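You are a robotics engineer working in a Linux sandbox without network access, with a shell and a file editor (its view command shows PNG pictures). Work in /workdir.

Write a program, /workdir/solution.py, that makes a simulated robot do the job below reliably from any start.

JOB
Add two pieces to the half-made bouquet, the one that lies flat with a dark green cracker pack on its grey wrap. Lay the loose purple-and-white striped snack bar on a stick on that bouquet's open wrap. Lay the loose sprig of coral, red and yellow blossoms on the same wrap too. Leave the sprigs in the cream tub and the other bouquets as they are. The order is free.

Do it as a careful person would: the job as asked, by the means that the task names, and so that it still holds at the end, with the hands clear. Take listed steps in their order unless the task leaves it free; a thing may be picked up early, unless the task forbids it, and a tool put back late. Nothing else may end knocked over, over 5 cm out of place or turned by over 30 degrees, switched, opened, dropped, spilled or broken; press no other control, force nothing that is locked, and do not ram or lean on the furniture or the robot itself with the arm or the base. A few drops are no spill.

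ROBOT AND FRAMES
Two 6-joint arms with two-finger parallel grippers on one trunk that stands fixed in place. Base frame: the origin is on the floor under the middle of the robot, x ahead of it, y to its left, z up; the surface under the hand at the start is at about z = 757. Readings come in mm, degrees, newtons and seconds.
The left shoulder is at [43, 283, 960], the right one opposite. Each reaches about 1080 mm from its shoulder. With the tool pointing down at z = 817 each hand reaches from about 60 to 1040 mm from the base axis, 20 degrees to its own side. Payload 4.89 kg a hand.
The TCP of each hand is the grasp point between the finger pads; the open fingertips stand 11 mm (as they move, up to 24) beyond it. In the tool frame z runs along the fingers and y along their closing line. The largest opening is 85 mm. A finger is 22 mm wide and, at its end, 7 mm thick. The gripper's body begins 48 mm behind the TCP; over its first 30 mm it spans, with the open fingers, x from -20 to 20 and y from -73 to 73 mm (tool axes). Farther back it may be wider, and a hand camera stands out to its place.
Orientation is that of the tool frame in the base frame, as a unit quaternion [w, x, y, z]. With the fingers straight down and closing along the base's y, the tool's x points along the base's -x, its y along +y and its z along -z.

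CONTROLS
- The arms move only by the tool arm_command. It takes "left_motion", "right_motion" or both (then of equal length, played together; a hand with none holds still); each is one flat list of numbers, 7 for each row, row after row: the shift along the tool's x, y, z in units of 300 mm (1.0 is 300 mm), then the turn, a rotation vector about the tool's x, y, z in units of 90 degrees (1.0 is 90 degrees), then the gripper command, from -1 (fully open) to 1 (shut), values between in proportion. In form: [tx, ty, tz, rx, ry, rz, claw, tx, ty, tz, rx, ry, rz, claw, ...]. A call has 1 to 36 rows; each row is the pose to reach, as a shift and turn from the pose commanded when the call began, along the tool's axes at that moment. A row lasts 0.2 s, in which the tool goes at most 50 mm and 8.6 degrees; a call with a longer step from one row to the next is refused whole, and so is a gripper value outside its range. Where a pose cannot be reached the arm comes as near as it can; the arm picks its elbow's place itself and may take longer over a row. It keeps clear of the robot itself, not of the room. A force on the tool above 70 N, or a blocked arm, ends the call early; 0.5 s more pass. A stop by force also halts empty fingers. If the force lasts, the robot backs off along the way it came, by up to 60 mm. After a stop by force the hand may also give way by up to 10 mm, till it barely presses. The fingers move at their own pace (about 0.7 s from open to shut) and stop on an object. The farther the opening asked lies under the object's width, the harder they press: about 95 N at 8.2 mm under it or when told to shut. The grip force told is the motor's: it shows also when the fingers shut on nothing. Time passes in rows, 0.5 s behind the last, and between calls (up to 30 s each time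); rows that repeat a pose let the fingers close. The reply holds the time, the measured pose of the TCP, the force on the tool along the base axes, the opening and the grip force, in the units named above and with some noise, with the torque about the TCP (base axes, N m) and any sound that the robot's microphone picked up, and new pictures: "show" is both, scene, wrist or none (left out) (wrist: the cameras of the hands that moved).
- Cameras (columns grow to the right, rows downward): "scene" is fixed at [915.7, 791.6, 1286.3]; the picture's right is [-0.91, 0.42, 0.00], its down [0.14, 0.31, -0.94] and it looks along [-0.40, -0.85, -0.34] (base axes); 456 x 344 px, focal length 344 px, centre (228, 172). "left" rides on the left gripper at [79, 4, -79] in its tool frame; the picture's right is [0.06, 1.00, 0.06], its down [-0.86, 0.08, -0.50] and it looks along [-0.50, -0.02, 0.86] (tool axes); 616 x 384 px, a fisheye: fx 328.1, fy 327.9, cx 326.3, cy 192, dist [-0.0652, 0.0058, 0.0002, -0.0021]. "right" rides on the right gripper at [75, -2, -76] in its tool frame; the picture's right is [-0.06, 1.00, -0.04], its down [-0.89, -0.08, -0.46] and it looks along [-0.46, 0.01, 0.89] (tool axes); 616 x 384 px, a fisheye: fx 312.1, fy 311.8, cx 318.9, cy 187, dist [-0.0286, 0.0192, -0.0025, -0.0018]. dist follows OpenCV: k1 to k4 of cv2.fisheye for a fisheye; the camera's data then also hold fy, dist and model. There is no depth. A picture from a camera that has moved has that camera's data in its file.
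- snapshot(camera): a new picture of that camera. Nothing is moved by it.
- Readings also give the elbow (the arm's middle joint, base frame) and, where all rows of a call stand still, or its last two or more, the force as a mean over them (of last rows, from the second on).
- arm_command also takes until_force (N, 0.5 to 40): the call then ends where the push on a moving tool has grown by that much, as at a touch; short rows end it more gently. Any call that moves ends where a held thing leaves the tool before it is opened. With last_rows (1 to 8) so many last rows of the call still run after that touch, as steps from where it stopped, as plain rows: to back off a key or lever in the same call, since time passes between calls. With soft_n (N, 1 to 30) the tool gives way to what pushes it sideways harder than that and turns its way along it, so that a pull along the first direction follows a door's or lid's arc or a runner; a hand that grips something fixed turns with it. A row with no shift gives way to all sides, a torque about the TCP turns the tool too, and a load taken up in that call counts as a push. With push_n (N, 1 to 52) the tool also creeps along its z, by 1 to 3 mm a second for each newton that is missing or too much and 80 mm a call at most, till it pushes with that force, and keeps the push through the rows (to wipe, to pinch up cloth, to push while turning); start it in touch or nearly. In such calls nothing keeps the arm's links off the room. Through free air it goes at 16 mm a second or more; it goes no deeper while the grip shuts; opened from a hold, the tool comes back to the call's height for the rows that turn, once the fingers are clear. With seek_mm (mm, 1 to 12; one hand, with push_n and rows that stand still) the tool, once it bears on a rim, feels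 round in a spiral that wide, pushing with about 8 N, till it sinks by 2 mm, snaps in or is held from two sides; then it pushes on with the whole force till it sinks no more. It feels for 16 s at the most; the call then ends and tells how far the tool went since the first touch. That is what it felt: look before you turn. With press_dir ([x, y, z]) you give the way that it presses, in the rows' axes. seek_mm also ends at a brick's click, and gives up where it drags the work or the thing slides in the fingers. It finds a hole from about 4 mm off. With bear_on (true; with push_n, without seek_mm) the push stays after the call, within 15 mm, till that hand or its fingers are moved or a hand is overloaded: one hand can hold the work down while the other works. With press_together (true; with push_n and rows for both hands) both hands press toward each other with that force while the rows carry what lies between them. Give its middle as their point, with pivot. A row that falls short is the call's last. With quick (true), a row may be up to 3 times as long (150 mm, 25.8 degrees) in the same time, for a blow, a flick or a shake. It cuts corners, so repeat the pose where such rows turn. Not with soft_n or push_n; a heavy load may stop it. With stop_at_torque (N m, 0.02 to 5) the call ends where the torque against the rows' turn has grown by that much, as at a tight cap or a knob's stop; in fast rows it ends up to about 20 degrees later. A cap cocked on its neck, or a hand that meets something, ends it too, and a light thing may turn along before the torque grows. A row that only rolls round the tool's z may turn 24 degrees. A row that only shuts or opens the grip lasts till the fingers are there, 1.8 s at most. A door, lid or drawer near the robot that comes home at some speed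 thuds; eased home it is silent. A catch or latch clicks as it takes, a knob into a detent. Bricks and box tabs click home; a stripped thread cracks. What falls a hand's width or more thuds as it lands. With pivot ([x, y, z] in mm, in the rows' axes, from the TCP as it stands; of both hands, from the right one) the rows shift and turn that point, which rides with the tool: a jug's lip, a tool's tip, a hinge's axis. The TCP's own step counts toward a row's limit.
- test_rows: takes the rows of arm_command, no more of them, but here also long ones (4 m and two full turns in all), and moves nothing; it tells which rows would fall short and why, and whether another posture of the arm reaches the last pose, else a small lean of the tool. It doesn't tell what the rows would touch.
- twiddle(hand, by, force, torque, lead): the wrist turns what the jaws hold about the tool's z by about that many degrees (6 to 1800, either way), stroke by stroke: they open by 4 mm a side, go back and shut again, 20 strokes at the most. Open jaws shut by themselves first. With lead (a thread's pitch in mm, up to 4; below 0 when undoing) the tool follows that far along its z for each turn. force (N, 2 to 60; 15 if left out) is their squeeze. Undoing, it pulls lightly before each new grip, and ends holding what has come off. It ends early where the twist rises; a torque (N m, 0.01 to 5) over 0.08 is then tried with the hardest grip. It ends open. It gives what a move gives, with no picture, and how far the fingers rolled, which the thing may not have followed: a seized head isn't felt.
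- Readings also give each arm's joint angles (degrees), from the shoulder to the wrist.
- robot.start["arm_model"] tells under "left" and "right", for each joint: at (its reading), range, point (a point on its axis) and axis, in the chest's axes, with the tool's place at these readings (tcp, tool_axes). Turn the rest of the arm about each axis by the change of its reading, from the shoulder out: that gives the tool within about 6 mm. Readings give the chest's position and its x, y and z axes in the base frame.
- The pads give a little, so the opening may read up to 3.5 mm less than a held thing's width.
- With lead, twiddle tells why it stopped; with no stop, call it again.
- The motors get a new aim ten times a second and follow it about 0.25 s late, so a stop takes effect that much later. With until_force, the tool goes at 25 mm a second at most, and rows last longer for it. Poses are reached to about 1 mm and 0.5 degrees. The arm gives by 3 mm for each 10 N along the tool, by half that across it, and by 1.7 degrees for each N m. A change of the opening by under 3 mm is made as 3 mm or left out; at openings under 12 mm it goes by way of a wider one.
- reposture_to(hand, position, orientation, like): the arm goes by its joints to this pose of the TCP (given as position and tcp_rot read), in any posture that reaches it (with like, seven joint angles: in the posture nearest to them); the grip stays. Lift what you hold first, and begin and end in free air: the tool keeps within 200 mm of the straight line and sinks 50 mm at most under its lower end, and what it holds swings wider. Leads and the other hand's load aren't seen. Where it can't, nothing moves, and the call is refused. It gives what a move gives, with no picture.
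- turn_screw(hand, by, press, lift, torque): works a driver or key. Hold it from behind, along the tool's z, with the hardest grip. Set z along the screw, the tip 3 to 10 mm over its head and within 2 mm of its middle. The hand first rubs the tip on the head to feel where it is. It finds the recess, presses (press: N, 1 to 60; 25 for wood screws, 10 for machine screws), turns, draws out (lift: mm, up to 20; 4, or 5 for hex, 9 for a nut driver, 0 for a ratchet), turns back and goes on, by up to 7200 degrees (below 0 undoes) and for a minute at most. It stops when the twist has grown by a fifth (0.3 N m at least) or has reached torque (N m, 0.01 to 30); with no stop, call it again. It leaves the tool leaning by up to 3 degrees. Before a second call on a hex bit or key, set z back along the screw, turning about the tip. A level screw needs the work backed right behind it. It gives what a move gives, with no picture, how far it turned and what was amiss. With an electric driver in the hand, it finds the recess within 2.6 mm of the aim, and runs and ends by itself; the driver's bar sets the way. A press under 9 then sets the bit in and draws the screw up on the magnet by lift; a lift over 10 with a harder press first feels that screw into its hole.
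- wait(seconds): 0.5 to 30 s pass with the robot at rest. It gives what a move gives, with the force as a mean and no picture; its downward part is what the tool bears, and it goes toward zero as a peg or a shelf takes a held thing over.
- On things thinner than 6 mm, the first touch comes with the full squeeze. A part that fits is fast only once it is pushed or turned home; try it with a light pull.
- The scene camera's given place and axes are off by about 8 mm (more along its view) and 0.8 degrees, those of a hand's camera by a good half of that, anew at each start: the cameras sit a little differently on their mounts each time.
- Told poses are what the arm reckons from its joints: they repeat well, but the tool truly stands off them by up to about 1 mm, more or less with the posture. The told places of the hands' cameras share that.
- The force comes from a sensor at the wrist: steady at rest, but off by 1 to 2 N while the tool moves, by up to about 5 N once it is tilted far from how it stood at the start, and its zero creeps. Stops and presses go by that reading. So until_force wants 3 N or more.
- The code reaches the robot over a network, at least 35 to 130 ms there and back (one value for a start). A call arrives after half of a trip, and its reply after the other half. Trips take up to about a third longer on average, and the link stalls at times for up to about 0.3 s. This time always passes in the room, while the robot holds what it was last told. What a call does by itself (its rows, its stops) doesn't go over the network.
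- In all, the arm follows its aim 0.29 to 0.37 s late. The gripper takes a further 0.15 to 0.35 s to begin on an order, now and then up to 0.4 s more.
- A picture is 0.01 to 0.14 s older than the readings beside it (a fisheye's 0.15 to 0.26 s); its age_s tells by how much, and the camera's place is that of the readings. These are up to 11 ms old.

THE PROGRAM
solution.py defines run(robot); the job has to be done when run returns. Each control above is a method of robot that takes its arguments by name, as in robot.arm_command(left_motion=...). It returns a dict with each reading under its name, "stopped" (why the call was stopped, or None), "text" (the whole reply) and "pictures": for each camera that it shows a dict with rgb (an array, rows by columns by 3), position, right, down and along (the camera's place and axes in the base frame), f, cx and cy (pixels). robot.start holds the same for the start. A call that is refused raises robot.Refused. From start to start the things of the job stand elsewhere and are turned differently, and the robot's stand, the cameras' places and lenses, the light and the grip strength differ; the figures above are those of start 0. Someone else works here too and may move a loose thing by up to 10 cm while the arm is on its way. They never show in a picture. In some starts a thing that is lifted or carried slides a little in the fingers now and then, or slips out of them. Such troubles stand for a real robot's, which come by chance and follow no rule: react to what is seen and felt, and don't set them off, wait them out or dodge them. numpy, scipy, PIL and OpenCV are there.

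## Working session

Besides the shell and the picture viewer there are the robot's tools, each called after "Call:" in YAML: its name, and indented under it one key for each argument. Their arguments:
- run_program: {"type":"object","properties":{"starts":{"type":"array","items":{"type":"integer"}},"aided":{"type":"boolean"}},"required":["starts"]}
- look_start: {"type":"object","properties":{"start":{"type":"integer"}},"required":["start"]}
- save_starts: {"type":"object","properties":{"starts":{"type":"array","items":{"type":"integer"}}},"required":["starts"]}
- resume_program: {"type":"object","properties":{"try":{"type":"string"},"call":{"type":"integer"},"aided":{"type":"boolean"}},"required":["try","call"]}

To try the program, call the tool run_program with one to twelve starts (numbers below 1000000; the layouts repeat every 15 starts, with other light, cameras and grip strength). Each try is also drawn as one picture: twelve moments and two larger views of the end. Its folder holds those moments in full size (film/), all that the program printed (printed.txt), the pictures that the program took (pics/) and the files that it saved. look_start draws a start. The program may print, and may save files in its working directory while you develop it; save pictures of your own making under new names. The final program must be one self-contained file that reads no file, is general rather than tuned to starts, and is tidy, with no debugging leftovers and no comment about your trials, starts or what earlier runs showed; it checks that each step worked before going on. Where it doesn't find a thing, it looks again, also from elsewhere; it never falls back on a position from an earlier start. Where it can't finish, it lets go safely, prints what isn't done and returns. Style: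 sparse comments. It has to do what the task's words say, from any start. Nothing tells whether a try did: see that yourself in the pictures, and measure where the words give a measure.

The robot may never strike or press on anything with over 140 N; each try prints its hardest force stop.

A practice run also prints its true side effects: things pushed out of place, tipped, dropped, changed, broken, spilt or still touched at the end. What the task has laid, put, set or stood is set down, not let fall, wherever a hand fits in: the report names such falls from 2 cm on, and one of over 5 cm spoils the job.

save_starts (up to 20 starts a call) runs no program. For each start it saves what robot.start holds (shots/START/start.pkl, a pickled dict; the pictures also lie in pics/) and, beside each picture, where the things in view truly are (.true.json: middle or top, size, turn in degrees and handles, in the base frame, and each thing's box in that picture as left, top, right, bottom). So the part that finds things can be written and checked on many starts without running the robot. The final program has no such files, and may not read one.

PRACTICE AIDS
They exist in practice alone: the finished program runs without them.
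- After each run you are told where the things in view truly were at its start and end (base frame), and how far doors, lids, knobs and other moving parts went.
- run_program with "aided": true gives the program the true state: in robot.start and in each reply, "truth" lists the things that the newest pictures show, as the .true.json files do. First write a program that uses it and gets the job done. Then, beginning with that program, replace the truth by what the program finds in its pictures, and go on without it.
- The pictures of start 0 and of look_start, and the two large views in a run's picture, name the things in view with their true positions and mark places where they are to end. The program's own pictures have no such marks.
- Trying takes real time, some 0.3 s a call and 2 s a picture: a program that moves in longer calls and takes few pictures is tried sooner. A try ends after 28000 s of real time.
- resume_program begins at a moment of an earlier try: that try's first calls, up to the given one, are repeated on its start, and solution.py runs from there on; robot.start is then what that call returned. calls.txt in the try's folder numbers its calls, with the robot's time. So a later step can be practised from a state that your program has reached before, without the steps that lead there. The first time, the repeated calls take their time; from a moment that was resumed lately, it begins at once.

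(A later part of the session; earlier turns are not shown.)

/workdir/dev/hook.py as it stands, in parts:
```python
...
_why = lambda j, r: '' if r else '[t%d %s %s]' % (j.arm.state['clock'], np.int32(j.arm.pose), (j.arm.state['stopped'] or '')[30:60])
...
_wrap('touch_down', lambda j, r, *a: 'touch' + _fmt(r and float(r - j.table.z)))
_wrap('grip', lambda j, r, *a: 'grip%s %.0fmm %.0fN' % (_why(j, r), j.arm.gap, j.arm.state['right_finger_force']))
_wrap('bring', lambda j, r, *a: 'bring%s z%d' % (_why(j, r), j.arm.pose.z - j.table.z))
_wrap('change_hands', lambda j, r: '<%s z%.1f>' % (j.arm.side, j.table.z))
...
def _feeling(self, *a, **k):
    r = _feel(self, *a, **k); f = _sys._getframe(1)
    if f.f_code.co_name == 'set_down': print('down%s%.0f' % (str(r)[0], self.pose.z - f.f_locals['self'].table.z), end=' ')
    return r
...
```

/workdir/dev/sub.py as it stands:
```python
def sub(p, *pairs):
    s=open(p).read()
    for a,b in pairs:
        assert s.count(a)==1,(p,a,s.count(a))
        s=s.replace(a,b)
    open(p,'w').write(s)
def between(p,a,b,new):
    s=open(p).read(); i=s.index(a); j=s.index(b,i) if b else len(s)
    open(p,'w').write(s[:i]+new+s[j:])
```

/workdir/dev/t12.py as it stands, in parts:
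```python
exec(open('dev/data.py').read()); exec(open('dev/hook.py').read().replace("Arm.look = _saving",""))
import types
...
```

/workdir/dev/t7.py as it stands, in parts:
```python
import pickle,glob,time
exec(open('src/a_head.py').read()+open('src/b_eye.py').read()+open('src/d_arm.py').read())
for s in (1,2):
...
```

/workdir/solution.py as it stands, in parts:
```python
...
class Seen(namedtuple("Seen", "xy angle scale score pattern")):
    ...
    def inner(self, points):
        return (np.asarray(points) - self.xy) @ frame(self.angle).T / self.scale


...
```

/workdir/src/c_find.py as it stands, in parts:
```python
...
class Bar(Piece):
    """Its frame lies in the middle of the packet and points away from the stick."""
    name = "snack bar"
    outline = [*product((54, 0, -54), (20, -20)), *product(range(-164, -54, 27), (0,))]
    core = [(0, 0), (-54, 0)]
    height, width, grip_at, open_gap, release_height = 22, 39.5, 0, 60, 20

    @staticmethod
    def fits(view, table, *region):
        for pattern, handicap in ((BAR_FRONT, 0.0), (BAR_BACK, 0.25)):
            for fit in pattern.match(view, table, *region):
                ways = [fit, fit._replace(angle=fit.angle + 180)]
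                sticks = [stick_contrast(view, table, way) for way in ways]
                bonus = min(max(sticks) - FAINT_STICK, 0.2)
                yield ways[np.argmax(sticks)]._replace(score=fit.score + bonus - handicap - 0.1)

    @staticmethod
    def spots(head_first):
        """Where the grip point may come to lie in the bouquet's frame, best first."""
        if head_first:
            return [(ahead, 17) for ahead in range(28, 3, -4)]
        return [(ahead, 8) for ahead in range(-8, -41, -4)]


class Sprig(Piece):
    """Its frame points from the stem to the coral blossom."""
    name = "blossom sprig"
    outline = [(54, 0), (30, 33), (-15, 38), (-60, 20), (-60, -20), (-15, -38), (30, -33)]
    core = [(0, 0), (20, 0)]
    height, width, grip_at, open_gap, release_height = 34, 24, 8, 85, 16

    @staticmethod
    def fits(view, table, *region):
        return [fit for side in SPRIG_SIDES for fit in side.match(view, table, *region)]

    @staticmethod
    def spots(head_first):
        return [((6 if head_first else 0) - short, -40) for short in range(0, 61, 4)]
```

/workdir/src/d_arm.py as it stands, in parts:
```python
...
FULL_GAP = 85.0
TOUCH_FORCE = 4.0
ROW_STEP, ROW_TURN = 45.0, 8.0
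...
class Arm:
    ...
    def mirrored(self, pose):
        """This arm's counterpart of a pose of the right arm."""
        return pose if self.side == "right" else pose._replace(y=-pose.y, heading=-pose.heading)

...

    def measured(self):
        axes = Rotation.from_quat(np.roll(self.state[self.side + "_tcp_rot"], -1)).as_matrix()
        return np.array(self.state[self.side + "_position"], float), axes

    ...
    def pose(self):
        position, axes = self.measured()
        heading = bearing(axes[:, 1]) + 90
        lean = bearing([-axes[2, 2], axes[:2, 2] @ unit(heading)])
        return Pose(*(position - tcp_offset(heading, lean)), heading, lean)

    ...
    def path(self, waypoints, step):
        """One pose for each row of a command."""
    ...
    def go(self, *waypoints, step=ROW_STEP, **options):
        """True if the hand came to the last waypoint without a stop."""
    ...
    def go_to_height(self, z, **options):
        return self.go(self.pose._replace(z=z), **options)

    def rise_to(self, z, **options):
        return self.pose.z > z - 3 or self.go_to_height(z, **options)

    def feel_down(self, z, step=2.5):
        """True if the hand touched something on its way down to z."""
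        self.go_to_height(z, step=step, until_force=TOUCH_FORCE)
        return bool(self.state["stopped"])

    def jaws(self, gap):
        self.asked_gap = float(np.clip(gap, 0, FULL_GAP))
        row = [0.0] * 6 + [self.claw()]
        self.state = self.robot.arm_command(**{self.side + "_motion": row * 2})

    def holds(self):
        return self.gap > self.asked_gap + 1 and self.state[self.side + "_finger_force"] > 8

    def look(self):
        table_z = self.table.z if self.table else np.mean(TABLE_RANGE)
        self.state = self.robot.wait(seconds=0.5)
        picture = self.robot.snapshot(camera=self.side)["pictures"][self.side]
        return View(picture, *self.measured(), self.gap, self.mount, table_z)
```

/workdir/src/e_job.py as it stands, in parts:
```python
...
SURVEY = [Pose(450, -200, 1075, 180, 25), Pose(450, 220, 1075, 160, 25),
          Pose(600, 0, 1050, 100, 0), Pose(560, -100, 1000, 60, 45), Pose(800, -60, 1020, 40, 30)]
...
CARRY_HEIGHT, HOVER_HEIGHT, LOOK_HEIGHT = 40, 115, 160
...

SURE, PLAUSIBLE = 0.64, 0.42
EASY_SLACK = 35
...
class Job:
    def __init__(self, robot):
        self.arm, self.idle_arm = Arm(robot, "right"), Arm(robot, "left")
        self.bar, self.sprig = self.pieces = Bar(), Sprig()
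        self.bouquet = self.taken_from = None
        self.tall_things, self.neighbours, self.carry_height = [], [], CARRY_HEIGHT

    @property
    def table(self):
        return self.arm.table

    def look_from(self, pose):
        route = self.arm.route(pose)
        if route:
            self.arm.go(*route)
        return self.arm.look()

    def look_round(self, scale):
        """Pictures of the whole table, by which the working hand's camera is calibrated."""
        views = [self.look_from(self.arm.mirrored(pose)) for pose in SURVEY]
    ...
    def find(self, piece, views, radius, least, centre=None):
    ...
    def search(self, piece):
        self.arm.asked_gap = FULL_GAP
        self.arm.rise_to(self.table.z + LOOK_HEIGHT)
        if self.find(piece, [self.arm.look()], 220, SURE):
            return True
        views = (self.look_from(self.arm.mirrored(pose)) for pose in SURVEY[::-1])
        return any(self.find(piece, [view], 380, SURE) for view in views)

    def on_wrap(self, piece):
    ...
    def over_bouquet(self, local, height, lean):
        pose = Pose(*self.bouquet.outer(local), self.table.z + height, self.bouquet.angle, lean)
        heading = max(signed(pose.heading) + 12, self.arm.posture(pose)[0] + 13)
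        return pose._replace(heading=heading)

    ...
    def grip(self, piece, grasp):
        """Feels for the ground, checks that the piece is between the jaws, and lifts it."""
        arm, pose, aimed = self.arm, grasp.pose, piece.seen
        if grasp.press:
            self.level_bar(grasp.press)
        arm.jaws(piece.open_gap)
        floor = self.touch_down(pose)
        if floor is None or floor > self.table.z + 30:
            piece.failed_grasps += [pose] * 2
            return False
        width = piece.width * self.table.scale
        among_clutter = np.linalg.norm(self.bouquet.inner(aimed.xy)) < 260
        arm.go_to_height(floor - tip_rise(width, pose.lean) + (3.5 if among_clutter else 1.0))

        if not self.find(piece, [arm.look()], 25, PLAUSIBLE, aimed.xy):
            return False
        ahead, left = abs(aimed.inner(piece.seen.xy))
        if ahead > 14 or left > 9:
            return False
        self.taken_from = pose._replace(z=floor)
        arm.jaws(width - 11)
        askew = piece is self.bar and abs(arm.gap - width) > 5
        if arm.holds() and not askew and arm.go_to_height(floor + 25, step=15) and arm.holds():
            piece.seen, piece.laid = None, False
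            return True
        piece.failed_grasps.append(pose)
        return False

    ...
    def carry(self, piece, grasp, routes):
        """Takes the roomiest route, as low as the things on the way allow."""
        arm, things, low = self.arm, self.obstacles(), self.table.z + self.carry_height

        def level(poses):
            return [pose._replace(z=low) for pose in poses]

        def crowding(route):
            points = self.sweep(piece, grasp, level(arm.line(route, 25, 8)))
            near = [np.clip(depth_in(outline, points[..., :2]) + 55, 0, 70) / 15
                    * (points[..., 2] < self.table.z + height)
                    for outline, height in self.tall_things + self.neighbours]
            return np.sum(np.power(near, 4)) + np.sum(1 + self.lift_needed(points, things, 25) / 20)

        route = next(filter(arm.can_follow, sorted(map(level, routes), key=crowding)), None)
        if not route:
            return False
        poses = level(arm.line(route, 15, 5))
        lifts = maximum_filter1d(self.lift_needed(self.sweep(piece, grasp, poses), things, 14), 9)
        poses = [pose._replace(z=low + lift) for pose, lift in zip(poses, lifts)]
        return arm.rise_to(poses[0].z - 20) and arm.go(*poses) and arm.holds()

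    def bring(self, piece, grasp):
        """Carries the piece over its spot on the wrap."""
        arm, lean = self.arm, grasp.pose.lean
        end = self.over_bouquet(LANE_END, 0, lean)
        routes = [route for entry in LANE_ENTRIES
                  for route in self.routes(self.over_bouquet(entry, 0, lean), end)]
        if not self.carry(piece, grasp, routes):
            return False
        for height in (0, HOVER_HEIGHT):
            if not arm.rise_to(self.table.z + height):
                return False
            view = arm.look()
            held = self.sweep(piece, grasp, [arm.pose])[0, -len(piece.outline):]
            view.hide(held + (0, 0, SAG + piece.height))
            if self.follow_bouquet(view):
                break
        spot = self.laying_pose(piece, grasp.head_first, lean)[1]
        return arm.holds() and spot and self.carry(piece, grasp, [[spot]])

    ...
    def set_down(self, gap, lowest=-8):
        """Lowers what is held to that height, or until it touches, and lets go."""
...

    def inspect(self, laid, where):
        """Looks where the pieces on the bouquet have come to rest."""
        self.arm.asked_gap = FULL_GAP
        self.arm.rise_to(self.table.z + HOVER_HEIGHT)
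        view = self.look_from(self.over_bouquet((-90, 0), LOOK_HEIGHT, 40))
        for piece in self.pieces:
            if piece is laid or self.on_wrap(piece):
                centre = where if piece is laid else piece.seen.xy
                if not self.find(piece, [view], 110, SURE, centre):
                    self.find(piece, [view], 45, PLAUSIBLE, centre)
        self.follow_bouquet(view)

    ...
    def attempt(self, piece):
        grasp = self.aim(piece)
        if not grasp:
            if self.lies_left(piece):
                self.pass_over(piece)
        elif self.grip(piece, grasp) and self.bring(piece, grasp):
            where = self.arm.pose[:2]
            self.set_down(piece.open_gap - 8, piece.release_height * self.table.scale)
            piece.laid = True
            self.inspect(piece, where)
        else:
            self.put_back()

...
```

```bash
cd /workdir && python3 - <<'E'
import sys; sys.path.insert(0,'dev')
from sub import *
sub('src/d_arm.py',("""    def look(self):
""","""    def squeeze(self, narrowest):
        \"\"\"Closes step by step until the jaws press gently; True if they hold something.\"\"\"
        while self.gap - self.asked_gap < 2.8 and self.asked_gap > max(narrowest, 16):
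            self.jaws(min(self.gap - 4, self.asked_gap - 3.1))
        return self.holds()

    def still_holds(self):
        return self.squeeze(self.asked_gap - 4.5)

    def look(self):
"""))
sub('src/c_find.py',("""    height, width, grip_at, open_gap, release_height = 22, 39.5, 0, 60, 20
""","""    height, width, grip_at, release_height = 22, 39.5, 0, 20
    open_gap, first_gap = 60, 35.5
"""),("""    height, width, grip_at, open_gap, release_height = 34, 24, 8, 85, 16
""","""    height, width, grip_at, release_height = 34, 24, 8, 16
    open_gap, first_gap = 85, 30
"""))
sub('src/e_job.py',("""        arm.jaws(width - 11)
        askew = piece is self.bar and abs(arm.gap - width) > 5
        if arm.holds() and not askew and arm.go_to_height(floor + 25, step=15) and arm.holds():
""","""        arm.jaws(piece.first_gap * self.table.scale)
        seated = arm.squeeze(width - 10) and (piece is self.sprig or abs(arm.gap - width) < 5)
        if seated and arm.go_to_height(floor + 25, step=15) and arm.still_holds():
"""),("""        return arm.rise_to(poses[0].z - 20) and arm.go(*poses) and arm.holds()
""","""        return arm.rise_to(poses[0].z - 20) and arm.go(*poses) and arm.still_holds()
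"""),("""        return arm.holds() and spot and""","""        return arm.still_holds() and spot and"""))
sub('dev/hook.py',("j.arm.state['right_finger_force']))","j.arm.state[j.arm.side + '_finger_force']))"),("'bring%s z%d' % (_why(j, r), j.arm.pose.z - j.table.z)","'bring%s %.0fmm %.0fN' % (_why(j, r), j.arm.gap, j.arm.state['right_finger_force'])"))
E
cat src/*.py dev/hook.py > solution.py
```

```text
(no output)
```

Call:
run_program:
  starts: [8,4,12,1005,1021,1037,1053,1069]
  aided: true

```text
start 8: the program ran to its end; ended at 213 s after 143 calls; force stops 0; side effects: none; picture: runs/030_start8/film.png
truly, at the start (base frame, mm): coconut bar on a stick middle [369.0, 329.0, 671.0], turned -59.0 degrees; half-made bouquet middle [901.0, -117.0, 684.0], turned -34.0 degrees; coral blossom sprig middle [325.0, 153.0, 677.0], turned 60.0 degrees; sealed wafer carton middle [840.0, 355.0, 729.0], turned -114.0 degrees; pink play banknote middle [739.0, -192.0, 665.0], its own corners [[662.0, -190.0, 664.0], [685.0, -246.0, 664.0], [816.0, -193.0, 664.0], [793.0, -137.0, 664.0]], 100% lying open; lobed leaf sprig middle [773.0, -31.0, 721.0], turned -19.0 degrees; torn carton flap middle [759.0, 272.0, 665.0], turned -96.0 degrees; card trimming middle [597.0, -235.0, 666.0], turned 25.0 degrees; card trimming middle [603.0, -257.0, 666.0], turned -57.0 degrees; green film offcut middle [606.0, -263.0, 664.0], its own corners [[593.0, -243.0, 665.0], [594.0, -284.0, 664.0], [619.0, -284.0, 664.0], [618.0, -242.0, 664.0]], 100% lying open; card trimming middle [579.0, -244.0, 666.0], turned 61.0 degrees; card trimming middle [590.0, -269.0, 666.0], turned -26.0 degrees; card trimming middle [593.0, -286.0, 667.0], turned 10.0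 degrees; beige film offcut middle [566.0, -266.0, 664.0], its own corners [[559.0, -253.0, 664.0], [560.0, -280.0, 664.0], [573.0, -280.0, 664.0], [572.0, -252.0, 664.0]], 100% lying open; card trimming middle [600.0, -317.0, 667.0], turned -7.0 degrees; piece of cardboard middle [788.0, 194.0, 665.0], turned -96.0 degrees
truly, at the end (base frame, mm): coconut bar on a stick middle [881.0, -112.0, 689.0], turned -67.0 degrees; half-made bouquet middle [901.0, -118.0, 684.0], turned -34.0 degrees; coral blossom sprig middle [943.0, -129.0, 691.0], turned 173.0 degrees; lobed leaf sprig middle [773.0, -31.0, 721.0], turned -19.0 degrees; jasmine sprig middle [804.0, -12.0, 719.0], turned 12.0 degrees; lilac blossom sprig middle [804.0, 33.0, 712.0], turned -66.0 degrees; cream flower tub middle [767.0, 18.0, 706.0], turned -77.0 degrees; white blossom sprig middle [763.0, 47.0, 699.0], turned 47.0 degrees; long foliage bunch middle [772.0, -8.0, 683.0], turned -77.0 degrees; coconut bar bouquet middle [1066.0, -126.0, 815.0], turned -92.0 degrees; short skewer middle [812.0, -102.0, 665.0], turned -149.0 degrees; jasmine wafer bouquet middle [993.0, -271.0, 799.0], turned -117.0 degrees; short foliage bunch middle [792.0, 53.0, 679.0], turned -77.0 degrees; short skewer middle [837.0, -121.0, 665.0], turned -170.0 degrees; pink play banknote middle [739.0, -192.0, 665.0], its own corners [[662.0, -190.0, 664.0], [685.0, -246.0, 664.0], [816.0, -193.0, 664.0], [793.0, -137.0, 664.0]], 100% lying open; cream wafer bouquet middle [1064.0, -303.0, 806.0], turned -93.0 degrees
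truly, parts that move: orange carrying handle turns from 0 (shut) to 95 (open) degrees: -0 at the start, -0 to -0 on the way, -0 at the end; craft case lid turns from 0 (shut) to 112 (open) degrees: -0 at the start, -0 to -0 on the way, -0 at the end; orange clasp turns from 0 (shut) to 80 (open) degrees: -0 at the start, -0 to -0 on the way, -0 at the end
bar(411 353 a31 s1.01) rig(322 151 a-108 s0.92) z665.2 S0.88 bq(899 -118 a13 s0.70) tall2
aimN[t21 [ 800  -59 1018   40   29] ] <left z664.7> bar(412 355 a31 s1.03) aim(h211 l30 rev) touch-0.7 touch-0.5 barN grip[t79 [412 355 664 211  29] ] 60mm 0N bar(481 291 a10 s0.97) <right z665.2> => [-356  564]
bar(479 288 a8 s1.04) aim(h20 l30 nat) touch6.1 touch-0.9 bar(478 288 a8 s0.66) grip 37mm 41N bq(899 -116 a13 s0.76) bring 36mm 35N downF40 downT24 bar(925 -93 a21 s0.69) bq(899 -118 a14 s0.76) => [36 19]
rig(322 152 a-107 s0.93) aim(h252 l30 nat) touch-0.7 rig(322 153 a-107 s0.91) grip 23mm 30N bq(899 -118 a13 s0.72) bring 21mm 49N downF40 downT35 barN bar(923 -90 a23 s0.50) rig(945 -131 a4 s0.72) bq(897 -120 a14 s0.70) => [ 50 -26]

start 4: the program ran to its end; ended at 141 s after 98 calls; force stops 0; side effects: none; picture: runs/030_start4/film.png
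truly, at the start (base frame, mm): coconut bar on a stick middle [357.0, 245.0, 684.0], turned 92.0 degrees; half-made bouquet middle [890.0, 10.0, 697.0], turned -26.0 degrees; coral blossom sprig middle [436.0, 32.0, 690.0], turned -109.0 degrees; sealed wafer carton middle [750.0, 447.0, 744.0], turned -101.0 degrees; bamboo skewer middle [708.0, -261.0, 678.0], turned -121.0 degrees; piece of cardboard middle [733.0, 304.0, 678.0], turned -88.0 degrees; torn carton flap middle [694.0, 378.0, 678.0], turned -88.0 degrees; card trimming middle [631.0, -302.0, 679.0], turned 26.0 degrees; card trimming middle [618.0, -232.0, 680.0], turned 1.0 degrees; dark grey film offcut middle [617.0, -306.0, 683.0], its own corners [[601.0, -304.0, 691.0], [612.0, -318.0, 682.0], [632.0, -314.0, 679.0], [618.0, -311.0, 695.0]], 64% lying open; card trimming middle [618.0, -233.0, 680.0], turned -72.0 degrees; grey film offcut middle [618.0, -238.0, 677.0], its own corners [[600.0, -216.0, 677.0], [609.0, -265.0, 679.0], [636.0, -261.0, 677.0], [627.0, -211.0, 677.0]], 100% lying open; card trimming middle [606.0, -262.0, 679.0], turned 60.0 degrees; card trimming middle [598.0, -240.0, 679.0], turned -13.0 degrees; card trimming middle [594.0, -262.0, 679.0], turned 81.0 degrees; card trimming middle [606.0, -198.0, 679.0], turned -3.0 degrees
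truly, at the end (base frame, mm): coconut bar on a stick middle [870.0, 3.0, 702.0], turned -58.0 degrees; half-made bouquet middle [890.0, 9.0, 697.0], turned -26.0 degrees; coral blossom sprig middle [903.0, -40.0, 701.0], turned -147.0 degrees; jasmine wafer bouquet middle [1003.0, -130.0, 812.0], turned -109.0 degrees; lobed leaf sprig middle [750.0, 78.0, 734.0], turned -11.0 degrees; coconut bar bouquet middle [1056.0, 25.0, 829.0], turned -84.0 degrees; jasmine sprig middle [778.0, 102.0, 732.0], turned 21.0 degrees; cream wafer bouquet middle [1078.0, -152.0, 820.0], turned -85.0 degrees; pink play banknote middle [739.0, -87.0, 677.0], its own corners [[662.0, -96.0, 677.0], [693.0, -149.0, 677.0], [815.0, -77.0, 677.0], [785.0, -25.0, 677.0]], 100% lying open; short skewer middle [827.0, -3.0, 678.0], turned -162.0 degrees; short skewer middle [799.0, 13.0, 678.0], turned -141.0 degrees; clear tape roll middle [883.0, -159.0, 682.0], turned -63.0 degrees; spare owl topper middle [908.0, -93.0, 677.0], turned 14.0 degrees; cream flower tub middle [737.0, 126.0, 719.0], turned -69.0 degrees; lilac blossom sprig middle [772.0, 147.0, 725.0], turned -58.0 degrees; tall cracker bouquet middle [1042.0, -283.0, 816.0], turned -102.0 degrees
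truly, parts that move: orange carrying handle turns from 0 (shut) to 95 (open) degrees: -0 at the start, -0 to -0 on the way, -0 at the end; craft case lid turns from 0 (shut) to 112 (open) degrees: -0 at the start, -0 to -0 on the way, -0 at the end; orange clasp turns from 0 (shut) to 80 (open) degrees: -0 at the start, -0 to -0 on the way, -0 at the end
bar(306 242 a-177 s1.02) rig(440 32 a83 s0.92) z677.7 S0.89 bq(889 10 a21 s0.82) tall2
bar(308 243 a-177 s1.03) aim(h182 l30 nat) touch6.7 touch-0.6 bar(308 243 a-177 s0.76) grip 36mm 18N bq(888 10 a20 s0.82) bring 36mm 19N downF40 downF18 bar(907 34 a34 s0.66) bq(888 10 a22 s0.78) => [30 17]
rig(439 32 a83 s0.94) aim(h83 l30 nat) touch-0.2 rig(439 31 a83 s0.90) grip 23mm 16N bq(888 10 a20 s0.80) bring 22mm 15N downF40 downT16 bar(911 31 a29 s0.67) rig(899 -36 a46 s0.86) bq(890 8 a22 s0.75) => [ -9 -51]

start 12: the program ran to its end; ended at 257 s after 176 calls; force stops 0; side effects: none; picture: runs/030_start12/film.png
truly, at the start (base frame, mm): coconut bar on a stick middle [393.0, 409.0, 686.0], turned 157.0 degrees; half-made bouquet middle [867.0, 55.0, 700.0], turned -24.0 degrees; coral blossom sprig middle [365.0, -52.0, 692.0], turned -49.0 degrees; bamboo skewer middle [690.0, -226.0, 681.0], turned -97.0 degrees; orange ribbon spool middle [801.0, -232.0, 687.0], turned 65.0 degrees; sealed wafer carton middle [665.0, 512.0, 747.0], turned -83.0 degrees; blue tape dispenser middle [770.0, -336.0, 689.0], turned -86.0 degrees; dark grey film offcut middle [610.0, -268.0, 684.0], its own corners [[604.0, -275.0, 695.0], [595.0, -275.0, 680.0], [615.0, -281.0, 681.0], [624.0, -272.0, 690.0]], 67% lying open; torn carton flap middle [654.0, 409.0, 681.0], turned -73.0 degrees; card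 trimming middle [603.0, -197.0, 683.0], turned 3.0 degrees; card trimming middle [603.0, -199.0, 682.0], turned -70.0 degrees; grey film offcut middle [604.0, -204.0, 680.0], its own corners [[585.0, -182.0, 680.0], [596.0, -231.0, 681.0], [623.0, -226.0, 679.0], [612.0, -176.0, 679.0]], 100% lying open; greeting topper on a stick middle [798.0, -139.0, 681.0], turned -20.0 degrees; orange carrying handle middle [513.0, -217.0, 741.0], turned to -0.0 degrees (shut 0.0, open 95.0); card trimming middle [592.0, -228.0, 682.0], turned 62.0 degrees; card trimming middle [583.0, -207.0, 682.0], turned -11.0 degrees
truly, at the end (base frame, mm): coconut bar on a stick middle [845.0, 51.0, 705.0], turned -57.0 degrees; half-made bouquet middle [868.0, 56.0, 700.0], turned -26.0 degrees; coral blossom sprig middle [878.0, 11.0, 706.0], turned -152.0 degrees; jasmine wafer bouquet middle [985.0, -82.0, 815.0], turned -107.0 degrees; cream wafer bouquet middle [1062.0, -101.0, 822.0], turned -83.0 degrees; coconut bar bouquet middle [1033.0, 76.0, 832.0], turned -82.0 degrees; tall cracker bouquet middle [1029.0, -233.0, 819.0], turned -99.0 degrees; lobed leaf sprig middle [724.0, 118.0, 736.0], turned -5.0 degrees; clear tape roll middle [871.0, -116.0, 685.0], turned 94.0 degrees; pink play banknote middle [719.0, -48.0, 680.0], its own corners [[642.0, -60.0, 680.0], [675.0, -111.0, 680.0], [795.0, -35.0, 680.0], [763.0, 16.0, 680.0]], 100% lying open; greeting topper on a stick middle [798.0, -139.0, 681.0], turned -20.0 degrees; jasmine sprig middle [752.0, 142.0, 735.0], turned 22.0 degrees; spare owl topper middle [889.0, -48.0, 680.0], turned 16.0 degrees; short skewer middle [803.0, 41.0, 681.0], turned -159.0 degrees; short skewer middle [776.0, 55.0, 681.0], turned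 -139.0 degrees; orange ribbon spool middle [801.0, -232.0, 687.0], turned 65.0 degrees
truly, parts that move: orange carrying handle turns from 0 (shut) to 95 (open) degrees: -0 at the start, -0 to -0 on the way, -0 at the end; craft case lid turns from 0 (shut) to 112 (open) degrees: -0 at the start, -0 to -0 on the way, -0 at the end; orange clasp turns from 0 (shut) to 80 (open) degrees: -0 at the start, -0 to -0 on the way, -0 at the end
bar(373 363 a-112 s1.04) rig(362 -55 a141 s0.92) z680.3 S0.90 bq(866 55 a23 s0.82) tall2
bar(373 362 a-111 s1.03) bar(373 362 a-112 s1.03) aim(h67 l36 rev) touch-0.3 touch-0.4 barN grip[t59 [374 363 679  67  36] ] 60mm 0N => -
bar(332 427 a-134 s1.04) aimN[t62 [375 362 840  67  35] ] <left z680.4> bar(332 429 a-134 s1.05) aim(h225 l30 nat) touch6.7 touch-0.8 bar(332 431 a-135 s0.78) grip 36mm 29N downT-1 bar(378 100 a-134 s1.04) <right z680.3> => [-476  265]
bar(378 102 a-134 s1.03) aim(h225 l30 nat) touch6.7 touch-0.6 bar(378 101 a-135 s0.77) grip 36mm 31N bq(866 55 a22 s0.82) bring 36mm 31N downF40 downF19 bar(884 80 a37 s0.72) bq(866 54 a24 s0.72) => [30 18]
rig(363 -55 a142 s0.95) aim(h142 l30 nat) touch-0.5 rig(363 -55 a142 s0.90) grip 22mm 34N bq(865 54 a22 s0.77) bring 22mm 26N downF40 downF14 barN bar(885 81 a29 s0.61) rig(877 15 a43 s0.80) bq(865 55 a23 s0.68) => [ -6 -45]

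start 1005: the program ran to its end; ended at 152 s after 98 calls; force stops 0; side effects: none; picture: runs/030_start1005/film.png
truly, at the start (base frame, mm): coconut bar on a stick middle [325.0, 112.0, 765.0], turned 105.0 degrees; half-made bouquet middle [976.0, -145.0, 780.0], turned -32.0 degrees; coral blossom sprig middle [330.0, -274.0, 771.0], turned -107.0 degrees; orange carrying handle middle [544.0, -386.0, 830.0], turned to -0.0 degrees (shut 0.0, open 95.0); craft case lid middle [533.0, -386.0, 818.0], turned to -0.0 degrees (shut 0.0, open 112.0); orange clasp middle [476.0, -382.0, 802.0], turned to -0.0 degrees (shut 0.0, open 80.0); craft case middle [531.0, -386.0, 784.0], turned -94.0 degrees; beige film offcut middle [605.0, -323.0, 757.0], its own corners [[597.0, -308.0, 757.0], [599.0, -338.0, 757.0], [613.0, -338.0, 757.0], [611.0, -307.0, 757.0]], 100% lying open; pink film offcut middle [607.0, -356.0, 757.0], its own corners [[601.0, -348.0, 757.0], [602.0, -365.0, 757.0], [613.0, -364.0, 757.0], [612.0, -347.0, 757.0]], 100% lying open; card trimming middle [619.0, -297.0, 759.0], turned 62.0 degrees; card trimming middle [621.0, -361.0, 760.0], turned -27.0 degrees; card trimming middle [636.0, -341.0, 760.0], turned -9.0 degrees; card trimming middle [639.0, -287.0, 760.0], turned 27.0 degrees; card trimming middle [647.0, -312.0, 760.0], turned -55.0 degrees; green film offcut middle [648.0, -319.0, 758.0], its own corners [[631.0, -299.0, 758.0], [638.0, -343.0, 757.0], [665.0, -340.0, 759.0], [659.0, -294.0, 757.0]], 100% lying open; card trimming middle [621.0, -386.0, 760.0], turned -19.0 degrees
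truly, at the end (base frame, mm): coconut bar on a stick middle [945.0, -131.0, 785.0], turned -68.0 degrees; half-made bouquet middle [977.0, -141.0, 780.0], turned -35.0 degrees; coral blossom sprig middle [995.0, -189.0, 783.0], turned 2.0 degrees; lobed leaf sprig middle [827.0, -49.0, 815.0], turned 0.0 degrees; jasmine sprig middle [864.0, -30.0, 819.0], turned 14.0 degrees; cream flower tub middle [821.0, 2.0, 804.0], turned -75.0 degrees; lilac blossom sprig middle [862.0, 21.0, 811.0], turned -65.0 degrees; white blossom sprig middle [816.0, 35.0, 797.0], turned 49.0 degrees; long foliage bunch middle [828.0, -27.0, 779.0], turned -75.0 degrees; short foliage bunch middle [848.0, 43.0, 774.0], turned -75.0 degrees; short skewer middle [875.0, -130.0, 759.0], turned -147.0 degrees; short skewer middle [901.0, -142.0, 759.0], turned -171.0 degrees; pink play banknote middle [796.0, -233.0, 758.0], its own corners [[710.0, -234.0, 757.0], [738.0, -297.0, 757.0], [883.0, -233.0, 757.0], [855.0, -170.0, 757.0]], 100% lying open; piece of cardboard middle [825.0, 198.0, 759.0], turned -94.0 degrees; card trimming middle [639.0, -287.0, 760.0], turned 27.0 degrees; coconut bar bouquet middle [1162.0, -149.0, 927.0], turned -90.0 degrees
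truly, parts that move: orange carrying handle turns from 0 (shut) to 95 (open) degrees: -0 at the start, -0 to -0 on the way, -0 at the end; craft case lid turns from 0 (shut) to 112 (open) degrees: -0 at the start, -0 to -0 on the way, -0 at the end; orange clasp turns from 0 (shut) to 80 (open) degrees: -0 at the start, -0 to -0 on the way, -0 at the end
bar(269 98 a-164 s1.03) rig(330 -274 a85 s0.95) z757.2 S0.99 bq(976 -144 a16 s0.73) tall2
bar(271 98 a-164 s1.03) aim(h195 l30 nat) touch8.5 touch0.3 bar(272 98 a-164 s0.75) grip 40mm 32N bq(975 -142 a14 s0.79) bring 40mm 33N downF40 downF19 bar(1000 -114 a25 s0.68) bq(975 -142 a15 s0.79) => [33 20]
rig(330 -274 a85 s0.93) aim(h265 l30 rev) touch0.5 rig(329 -274 a85 s0.88) grip 30mm 30N bq(975 -141 a13 s0.76) bring 30mm 30N downF40 downF16 bar(999 -110 a-159 s0.68) rig(994 -187 a-164 s0.87) bq(972 -137 a12 s0.74) => [ 11 -54]

start 1021: the program ran to its end; ended at 159 s after 112 calls; force stops 0; side effects: none; picture: runs/030_start1021/film.png
truly, at the start (base frame, mm): coconut bar on a stick middle [309.0, -82.0, 667.0], turned 178.0 degrees; half-made bouquet middle [912.0, -34.0, 681.0], turned -23.0 degrees; coral blossom sprig middle [483.0, -112.0, 673.0], turned -135.0 degrees; white blossom sprig middle [749.0, 101.0, 695.0], turned 57.0 degrees; cream flower tub middle [757.0, 73.0, 702.0], turned -66.0 degrees; lilac blossom sprig middle [791.0, 95.0, 708.0], turned -55.0 degrees; short foliage bunch middle [775.0, 112.0, 675.0], turned -66.0 degrees; piece of cardboard middle [746.0, 247.0, 662.0], turned -85.0 degrees; jasmine sprig middle [799.0, 51.0, 714.0], turned 24.0 degrees; lobed leaf sprig middle [768.0, 34.0, 704.0], turned 22.0 degrees; long foliage bunch middle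 [767.0, 48.0, 679.0], turned -66.0 degrees; torn carton flap middle [725.0, 321.0, 662.0], turned -85.0 degrees; sealed wafer carton middle [734.0, 417.0, 726.0], turned -99.0 degrees; orange carrying handle middle [510.0, -289.0, 724.0], turned to -0.0 degrees (shut 0.0, open 95.0); card trimming middle [672.0, -351.0, 663.0], turned 28.0 degrees; dark grey film offcut middle [661.0, -349.0, 661.0], its own corners [[646.0, -333.0, 661.0], [656.0, -370.0, 661.0], [676.0, -365.0, 661.0], [666.0, -328.0, 661.0]], 100% lying open
truly, at the end (base frame, mm): coconut bar on a stick middle [884.0, -30.0, 685.0], turned -56.0 degrees; half-made bouquet middle [913.0, -32.0, 681.0], turned -26.0 degrees; coral blossom sprig middle [923.0, -78.0, 685.0], turned -151.0 degrees; jasmine sprig middle [799.0, 51.0, 714.0], turned 24.0 degrees; lobed leaf sprig middle [768.0, 34.0, 704.0], turned 22.0 degrees; jasmine wafer bouquet middle [1029.0, -166.0, 793.0], turned -106.0 degrees; coconut bar bouquet middle [1074.0, -12.0, 810.0], turned -81.0 degrees; lilac blossom sprig middle [791.0, 95.0, 708.0], turned -55.0 degrees; cream flower tub middle [757.0, 73.0, 702.0], turned -66.0 degrees; long foliage bunch middle [767.0, 48.0, 679.0], turned -66.0 degrees; short skewer middle [823.0, -35.0, 662.0], turned -138.0 degrees; white blossom sprig middle [749.0, 101.0, 695.0], turned 57.0 degrees; short skewer middle [849.0, -47.0, 662.0], turned -160.0 degrees; pink play banknote middle [768.0, -136.0, 661.0], its own corners [[694.0, -148.0, 661.0], [726.0, -198.0, 661.0], [843.0, -123.0, 661.0], [811.0, -73.0, 661.0]], 100% lying open; cream wafer bouquet middle [1104.0, -184.0, 801.0], turned -83.0 degrees; short foliage bunch middle [775.0, 112.0, 675.0], turned -66.0 degrees
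truly, parts that move: orange carrying handle turns from 0 (shut) to 95 (open) degrees: -0 at the start, -0 to -0 on the way, -0 at the end; craft case lid turns from 0 (shut) to 112 (open) degrees: -0 at the start, -0 to -0 on the way, -0 at the end; orange clasp turns from 0 (shut) to 80 (open) degrees: -0 at the start, -0 to -0 on the way, -0 at the end
bar(307 -130 a-91 s1.02) rig(480 -111 a56 s0.93) z661.5 S0.87 bq(912 -35 a24 s0.79) tall2
bar(307 -130 a-91 s1.05) aim(h268 l30 nat) touch6.9 touch-0.1 bar(307 -129 a-91 s0.59) grip 35mm 17N bq(912 -33 a23 s0.83) bring 35mm 17N downF40 downF18 bar(928 -8 a35 s0.66) bq(911 -35 a25 s0.80) => [31 19]
rig(481 -110 a57 s0.92) aim(h57 l30 nat) touch0.1 rig(480 -110 a56 s0.82) grip[t109 [ 485 -105  661   57   29] ] 29mm 7N => [-486  134]
rig(479 -115 a59 s0.92) aim(h59 l30 nat) touch0.1 rig(479 -115 a59 s0.82) grip 27mm 12N bq(911 -33 a23 s0.79) bring 26mm 11N downF40 downF14 bar(927 -5 a31 s0.66) rig(921 -76 a41 s0.88) bq(909 -32 a22 s0.73) => [ -6 -51]

start 1037: the program ran to its end; ended at 185 s after 137 calls; force stops 0; side effects: none; picture: runs/030_start1037/film.png
truly, at the start (base frame, mm): coconut bar on a stick middle [468.0, 219.0, 779.0], turned -162.0 degrees; half-made bouquet middle [1024.0, -15.0, 795.0], turned -30.0 degrees; coral blossom sprig middle [343.0, -108.0, 786.0], turned -73.0 degrees; orange carrying handle middle [554.0, -257.0, 843.0], turned to -0.0 degrees (shut 0.0, open 95.0); craft case lid middle [545.0, -263.0, 831.0], turned to -0.0 degrees (shut 0.0, open 112.0); orange clasp middle [498.0, -293.0, 815.0], turned to -0.0 degrees (shut 0.0, open 80.0); craft case middle [543.0, -264.0, 798.0], turned -57.0 degrees; cream film offcut middle [655.0, -283.0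, 771.0], its own corners [[649.0, -267.0, 771.0], [652.0, -301.0, 771.0], [661.0, -300.0, 771.0], [659.0, -266.0, 771.0]], 100% lying open; pink film offcut middle [656.0, -244.0, 771.0], its own corners [[649.0, -235.0, 771.0], [651.0, -253.0, 771.0], [663.0, -252.0, 771.0], [661.0, -234.0, 771.0]], 100% lying open; card trimming middle [666.0, -298.0, 774.0], turned 77.0 degrees; beige film offcut middle [653.0, -210.0, 771.0], its own corners [[645.0, -195.0, 771.0], [648.0, -226.0, 771.0], [662.0, -225.0, 771.0], [659.0, -193.0, 771.0]], 100% lying open; card trimming middle [672.0, -274.0, 774.0], turned -17.0 degrees; card trimming middle [670.0, -248.0, 774.0], turned -25.0 degrees; card trimming middle [680.0, -300.0, 774.0], turned 55.0 degrees; piece of cardboard middle [810.0, 302.0, 773.0], turned -81.0 degrees; card trimming middle [695.0, -268.0, 774.0], turned -76.0 degrees
truly, at the end (base frame, mm): coconut bar on a stick middle [1052.0, 27.0, 793.0], turned 118.0 degrees; half-made bouquet middle [1023.0, -12.0, 795.0], turned -31.0 degrees; coral blossom sprig middle [1015.0, -64.0, 808.0], turned -164.0 degrees; lobed leaf sprig middle [872.0, 74.0, 836.0], turned -15.0 degrees; pink play banknote middle [845.0, -112.0, 772.0], its own corners [[757.0, -116.0, 771.0], [787.0, -178.0, 771.0], [932.0, -108.0, 771.0], [902.0, -46.0, 771.0]], 100% lying open; jasmine sprig middle [906.0, 98.0, 834.0], turned 17.0 degrees; short skewer middle [921.0, -4.0, 773.0], turned -145.0 degrees; cream flower tub middle [861.0, 129.0, 819.0], turned -73.0 degrees; card trimming middle [687.0, -172.0, 774.0], turned 29.0 degrees; long foliage bunch middle [869.0, 99.0, 793.0], turned -73.0 degrees; short skewer middle [951.0, -23.0, 773.0], turned -165.0 degrees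; card trimming middle [695.0, -197.0, 774.0], turned -54.0 degrees; card trimming middle [666.0, -184.0, 773.0], turned 65.0 degrees; green film offcut middle [698.0, -205.0, 772.0], its own corners [[681.0, -184.0, 773.0], [687.0, -229.0, 771.0], [715.0, -227.0, 772.0], [710.0, -180.0, 771.0]], 100% lying open; card trimming middle [681.0, -211.0, 773.0], turned -24.0 degrees; white blossom sprig middle [855.0, 162.0, 811.0], turned 51.0 degrees
truly, parts that move: orange carrying handle turns from 0 (shut) to 95 (open) degrees: -0 at the start, -0 to -0 on the way, -0 at the end; craft case lid turns from 0 (shut) to 112 (open) degrees: -0 at the start, -0 to -0 on the way, -0 at the end; orange clasp turns from 0 (shut) to 80 (open) degrees: -0 at the start, -0 to -0 on the way, -0 at the end
bar(485 165 a-71 s1.06) rig(340 -109 a117 s0.94) z771.3 S1.00 bq(1025 -15 a17 s0.80) tall2
bar(486 164 a-71 s1.05) aim(h108 l30 rev) touch9.9 touch0.6 bar(487 164 a-70 s0.92) grip 40mm 17N bq(1024 -15 a16 s0.73) bring 40mm 18N downF40 downT23 bar(1006 -4 a-153 s0.77) bq(1024 -16 a19 s0.72) => [-13  17]
rig(340 -109 a118 s0.93) aim(h118 l36 nat) touch0.6 rig(340 -109 a118 s0.86) grip[t107 [ 336 -102  796  118   35]  the held thing left the tool;] 27mm 0N => [-673  136]
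rigN rig(337 -59 a132 s0.63) rig(340 -66 a128 s0.67) aim(h128 l36 nat) touch1.2 rig(332 -75 a120 s0.58) grip[t128 [335 -60 773 128  35] ] 85mm 0N => [-670  170]
rig(304 -96 a104 s0.92) rig(304 -97 a104 s0.93) aim(h104 l30 nat) touch0.6 rig(304 -97 a104 s0.86) grip 26mm 10N bq(1023 -15 a16 s0.71) bring 24mm 14N downF40 downF18 bar(1003 1 a-153 s0.79) rig(1017 -60 a29 s0.83) bq(1022 -12 a17 s0.66) => [-19 -43]

start 1053: the program ran to its end; ended at 213 s after 144 calls; force stops 0; side effects: none; picture: runs/030_start1053/film.png
truly, at the start (base frame, mm): coconut bar on a stick middle [482.0, 132.0, 774.0], turned -20.0 degrees; half-made bouquet middle [998.0, -201.0, 789.0], turned -30.0 degrees; coral blossom sprig middle [346.0, -196.0, 780.0], turned 104.0 degrees; orange carrying handle middle [507.0, -450.0, 838.0], turned to -0.0 degrees (shut 0.0, open 95.0); craft case lid middle [498.0, -456.0, 826.0], turned to -0.0 degrees (shut 0.0, open 112.0); card trimming middle [648.0, -372.0, 768.0], turned 65.0 degrees; card trimming middle [668.0, -360.0, 768.0], turned 30.0 degrees; beige film offcut middle [636.0, -397.0, 766.0], its own corners [[627.0, -383.0, 766.0], [631.0, -414.0, 766.0], [645.0, -412.0, 766.0], [641.0, -381.0, 766.0]], 100% lying open; card trimming middle [677.0, -385.0, 768.0], turned -54.0 degrees; green film offcut middle [679.0, -392.0, 767.0], its own corners [[661.0, -372.0, 766.0], [669.0, -416.0, 766.0], [697.0, -413.0, 766.0], [689.0, -367.0, 766.0]], 100% lying open; card trimming middle [667.0, -414.0, 769.0], turned -7.0 degrees; pink film offcut middle [639.0, -431.0, 766.0], its own corners [[632.0, -423.0, 766.0], [634.0, -440.0, 766.0], [646.0, -439.0, 766.0], [644.0, -421.0, 766.0]], 100% lying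 open; card trimming middle [653.0, -435.0, 768.0], turned -24.0 degrees; card trimming middle [678.0, -452.0, 770.0], turned -2.0 degrees; card trimming middle [655.0, -461.0, 768.0], turned -16.0 degrees; card trimming middle [678.0, -454.0, 769.0], turned -75.0 degrees
truly, at the end (base frame, mm): coconut bar on a stick middle [971.0, -200.0, 794.0], turned -66.0 degrees; half-made bouquet middle [999.0, -199.0, 789.0], turned -33.0 degrees; coral blossom sprig middle [1003.0, -253.0, 793.0], turned -157.0 degrees; lobed leaf sprig middle [837.0, -113.0, 821.0], turned 1.0 degrees; jasmine sprig middle [880.0, -91.0, 828.0], turned 17.0 degrees; cream flower tub middle [836.0, -61.0, 813.0], turned -72.0 degrees; white blossom sprig middle [830.0, -29.0, 805.0], turned 51.0 degrees; lilac blossom sprig middle [876.0, -41.0, 820.0], turned -62.0 degrees; long foliage bunch middle [844.0, -90.0, 787.0], turned -73.0 degrees; short foliage bunch middle [861.0, -19.0, 782.0], turned -73.0 degrees; short skewer middle [897.0, -192.0, 767.0], turned -144.0 degrees; short skewer middle [925.0, -210.0, 767.0], turned -165.0 degrees; piece of cardboard middle [844.0, 138.0, 767.0], turned -91.0 degrees; blue tape roll middle [1001.0, 56.0, 772.0], turned -102.0 degrees; pink play banknote middle [823.0, -299.0, 767.0], its own corners [[737.0, -304.0, 766.0], [767.0, -365.0, 766.0], [909.0, -294.0, 766.0], [879.0, -233.0, 766.0]], 100% lying open; small blue topper middle [1077.0, -58.0, 766.0], turned 14.0 degrees
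truly, parts that move: orange carrying handle turns from 0 (shut) to 95 (open) degrees: -0 at the start, -0 to -0 on the way, -0 at the end; craft case lid turns from 0 (shut) to 112 (open) degrees: -0 at the start, -0 to -0 on the way, -0 at the end; orange clasp turns from 0 (shut) to 80 (open) degrees: -0 at the start, -0 to -0 on the way, -0 at the end
bar(500 184 a70 s1.05) rig(349 -194 a-63 s0.92) z765.3 S0.98 bq(999 -202 a19 s0.70) tall2
bar(500 183 a70 s1.02) aim(h70 l30 nat) touch8.8 touch0.5 bar(500 182 a70 s0.56) grip 40mm 43N bring[t61 [ 626 -162  805   38   30] : the held thing left the tool] 34mm 1N => -
bar(592 -75 a41 s0.93) bar(592 -77 a43 s0.99) aim(h43 l30 nat) touch8.8 touch0.6 bar(590 -77 a41 s0.56) grip 40mm 43N bq(997 -199 a17 s0.82) bring 40mm 43N downF41 downF21 bar(1021 -173 a31 s0.69) bq(996 -199 a18 s0.81) => [32 17]
rig(348 -193 a-62 s0.89) aim(h297 l30 nat) touch0.9 rig(348 -193 a-62 s0.89) grip 25mm 38N bring[t155 [ 528 -252  804  153   30] : the held thing left the tool] 20mm 0N => -
rig(493 -267 a140 s0.92) rig(493 -267 a140 s0.94) aim(h140 l30 nat) touch0.7 rig(493 -268 a140 s0.90) grip 25mm 48N bq(996 -199 a16 s0.80) bring 25mm 46N downF40 downF15 bar(1021 -173 a22 s0.66) rig(1001 -248 a36 s0.85) bq(995 -196 a15 s0.75) => [ -7 -52]

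start 1069: the program ran to its end; ended at 141 s after 98 calls; force stops 0; side effects: none; picture: runs/030_start1069/film.png
truly, at the start (base frame, mm): coconut bar on a stick middle [357.0, 246.0, 684.0], turned 92.0 degrees; half-made bouquet middle [890.0, 10.0, 697.0], turned -26.0 degrees; coral blossom sprig middle [436.0, 32.0, 690.0], turned -109.0 degrees; bamboo skewer middle [708.0, -261.0, 678.0], turned -121.0 degrees; card trimming middle [618.0, -231.0, 680.0], turned 1.0 degrees; card trimming middle [618.0, -233.0, 680.0], turned -72.0 degrees; grey film offcut middle [618.0, -238.0, 677.0], its own corners [[600.0, -216.0, 677.0], [609.0, -265.0, 679.0], [636.0, -261.0, 677.0], [627.0, -211.0, 677.0]], 100% lying open; card trimming middle [631.0, -302.0, 679.0], turned 26.0 degrees; dark grey film offcut middle [617.0, -306.0, 683.0], its own corners [[601.0, -304.0, 691.0], [612.0, -317.0, 682.0], [632.0, -314.0, 679.0], [618.0, -311.0, 695.0]], 64% lying open; card trimming middle [606.0, -262.0, 679.0], turned 60.0 degrees; card trimming middle [598.0, -240.0, 679.0], turned -13.0 degrees; card trimming middle [606.0, -198.0, 679.0], turned -3.0 degrees; card trimming middle [594.0, -218.0, 679.0], turned -20.0 degrees; card trimming middle [594.0, -262.0, 679.0], turned 81.0 degrees; card trimming middle [613.0, -171.0, 679.0], turned -49.0 degrees; green film offcut middle [615.0, -178.0, 677.0], its own corners [[598.0, -160.0, 678.0], [607.0, -200.0, 677.0], [632.0, -195.0, 677.0], [622.0, -154.0, 677.0]], 100% lying open
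truly, at the end (base frame, mm): coconut bar on a stick middle [864.0, 13.0, 702.0], turned -57.0 degrees; half-made bouquet middle [890.0, 11.0, 697.0], turned -27.0 degrees; coral blossom sprig middle [901.0, -36.0, 704.0], turned -151.0 degrees; jasmine wafer bouquet middle [1003.0, -130.0, 812.0], turned -109.0 degrees; lobed leaf sprig middle [750.0, 78.0, 734.0], turned -11.0 degrees; coconut bar bouquet middle [1056.0, 25.0, 829.0], turned -84.0 degrees; jasmine sprig middle [778.0, 102.0, 732.0], turned 21.0 degrees; cream wafer bouquet middle [1078.0, -152.0, 820.0], turned -85.0 degrees; pink play banknote middle [739.0, -87.0, 677.0], its own corners [[662.0, -96.0, 677.0], [693.0, -149.0, 677.0], [815.0, -77.0, 677.0], [785.0, -24.0, 677.0]], 100% lying open; short skewer middle [826.0, -2.0, 678.0], turned -162.0 degrees; short skewer middle [799.0, 13.0, 678.0], turned -141.0 degrees; clear tape roll middle [883.0, -159.0, 682.0], turned -63.0 degrees; spare owl topper middle [908.0, -93.0, 677.0], turned 14.0 degrees; tall cracker bouquet middle [1042.0, -283.0, 816.0], turned -102.0 degrees; lilac blossom sprig middle [772.0, 147.0, 725.0], turned -58.0 degrees; cream flower tub middle [737.0, 126.0, 719.0], turned -69.0 degrees
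truly, parts that move: orange carrying handle turns from 0 (shut) to 95 (open) degrees: -0 at the start, -0 to -0 on the way, -0 at the end; craft case lid turns from 0 (shut) to 112 (open) degrees: -0 at the start, -0 to -0 on the way, -0 at the end; orange clasp turns from 0 (shut) to 80 (open) degrees: -0 at the start, -0 to -0 on the way, -0 at the end
bar(307 243 a-177 s1.05) rig(441 32 a83 s0.92) z678.2 S0.89 bq(890 10 a21 s0.84) tall2
bar(307 243 a-177 s1.03) aim(h182 l30 nat) touch6.3 touch-1.0 bar(308 243 a-177 s0.77) grip 36mm 22N bq(890 10 a20 s0.83) bring 36mm 22N downF39 downF18 bar(908 36 a34 s0.72) bq(889 10 a22 s0.79) => [31 19]
rig(440 32 a83 s0.94) aim(h83 l30 nat) touch-0.6 rig(439 33 a83 s0.87) grip 24mm 25N bq(889 11 a20 s0.78) bring 24mm 25N downF40 downF14 bar(908 38 a30 s0.72) rig(899 -31 a43 s0.85) bq(889 10 a21 s0.72) => [ -7 -49]
```

```bash
cd /workdir && python3 - <<'E'
import sys; sys.path.insert(0,'dev')
from sub import *
sub('src/d_arm.py',("""        while self.gap - self.asked_gap < 2.8 and self.asked_gap > max(narrowest, 16):
            self.jaws(min(self.gap - 4, self.asked_gap - 3.1))
        return self.holds()

    def still_holds(self):
        return self.squeeze(self.asked_gap - 4.5)
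""","""        while self.grip_force < force and self.asked_gap > max(narrowest, 16):
            self.jaws(self.asked_gap - 3.1)
        return self.holds()

    def still_holds(self):
        return self.squeeze(self.asked_gap - 4.5, 0.6 * GRIP_FORCE)
"""),("def squeeze(self, narrowest):","def squeeze(self, narrowest, force=GRIP_FORCE):"),
("""        return self.gap > self.asked_gap + 1 and self.state[self.side + "_finger_force"] > 8
""","""        return self.gap > self.asked_gap and self.grip_force > 7
"""),("""    def measured(self):""","""    @property
    def grip_force(self):
        return self.state[self.side + "_finger_force"]

    def measured(self):"""),("TOUCH_FORCE = 4.0","TOUCH_FORCE, GRIP_FORCE = 4.0, 20.0"))
sub('src/c_find.py',("core = [(0, 0), (-54, 0)]","core = [(35, 0), (-35, 0)]"))
sub('src/e_job.py',("""        self.arm.asked_gap = FULL_GAP
        self.arm.rise_to(self.table.z + LOOK_HEIGHT)
        if self.find(piece, [self.arm.look()], 220, SURE):
            return True
        views = (self.look_from(self.arm.mirrored(pose)) for pose in SURVEY[::-1])
        return any(self.find(piece, [view], 380, SURE) for view in views)
""","""        \"\"\"Looks under the hand, then everywhere; near the hand a poorer match will do at last.\"\"\"
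        self.arm.asked_gap = FULL_GAP
        self.arm.rise_to(self.table.z + LOOK_HEIGHT)
        here, views = self.arm.pose[:2], [self.arm.look()]
        if self.find(piece, views, 220, SURE):
            return True
        for pose in SURVEY[::-1]:
            views.append(self.look_from(self.arm.mirrored(pose)))
            if self.find(piece, views[-1:], 380, SURE):
                return True
        return bool(self.find(piece, views, 150, LIKELY, here))
"""),("SURE, PLAUSIBLE = 0.64, 0.42","SURE, LIKELY, PLAUSIBLE = 0.64, 0.5, 0.42"),
("""            where = self.arm.pose[:2]
            self.set_down(piece.open_gap - 8, piece.release_height * self.table.scale)
            piece.laid = True
            self.inspect(piece, where)
""","""            self.lay(piece, grasp)
"""),("""    def inspect(self, laid, where):""","""    def lay(self, piece, grasp):
        arm, where = self.arm, self.arm.pose[:2]
        if piece is self.sprig and grasp.head_first and arm.feel_down(self.table.z + 27):
            # It hangs head down, and will topple forward.
            ahead, left = self.bouquet.inner(where)
            arm.go_to_height(arm.pose.z + 15, step=10)
            arm.go(self.over_bouquet((min(ahead, -24), left), arm.pose.z - self.table.z,
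                                     grasp.pose.lean), step=10)
        self.set_down(piece.open_gap - 8, piece.release_height * self.table.scale)
        piece.laid = True
        self.inspect(piece, where)

    def inspect(self, laid, where):"""))
sub('dev/hook.py',("== 'set_down'","in ('set_down', 'lay')"))
E
cat src/*.py dev/hook.py > solution.py
```

```text
(no output)
```

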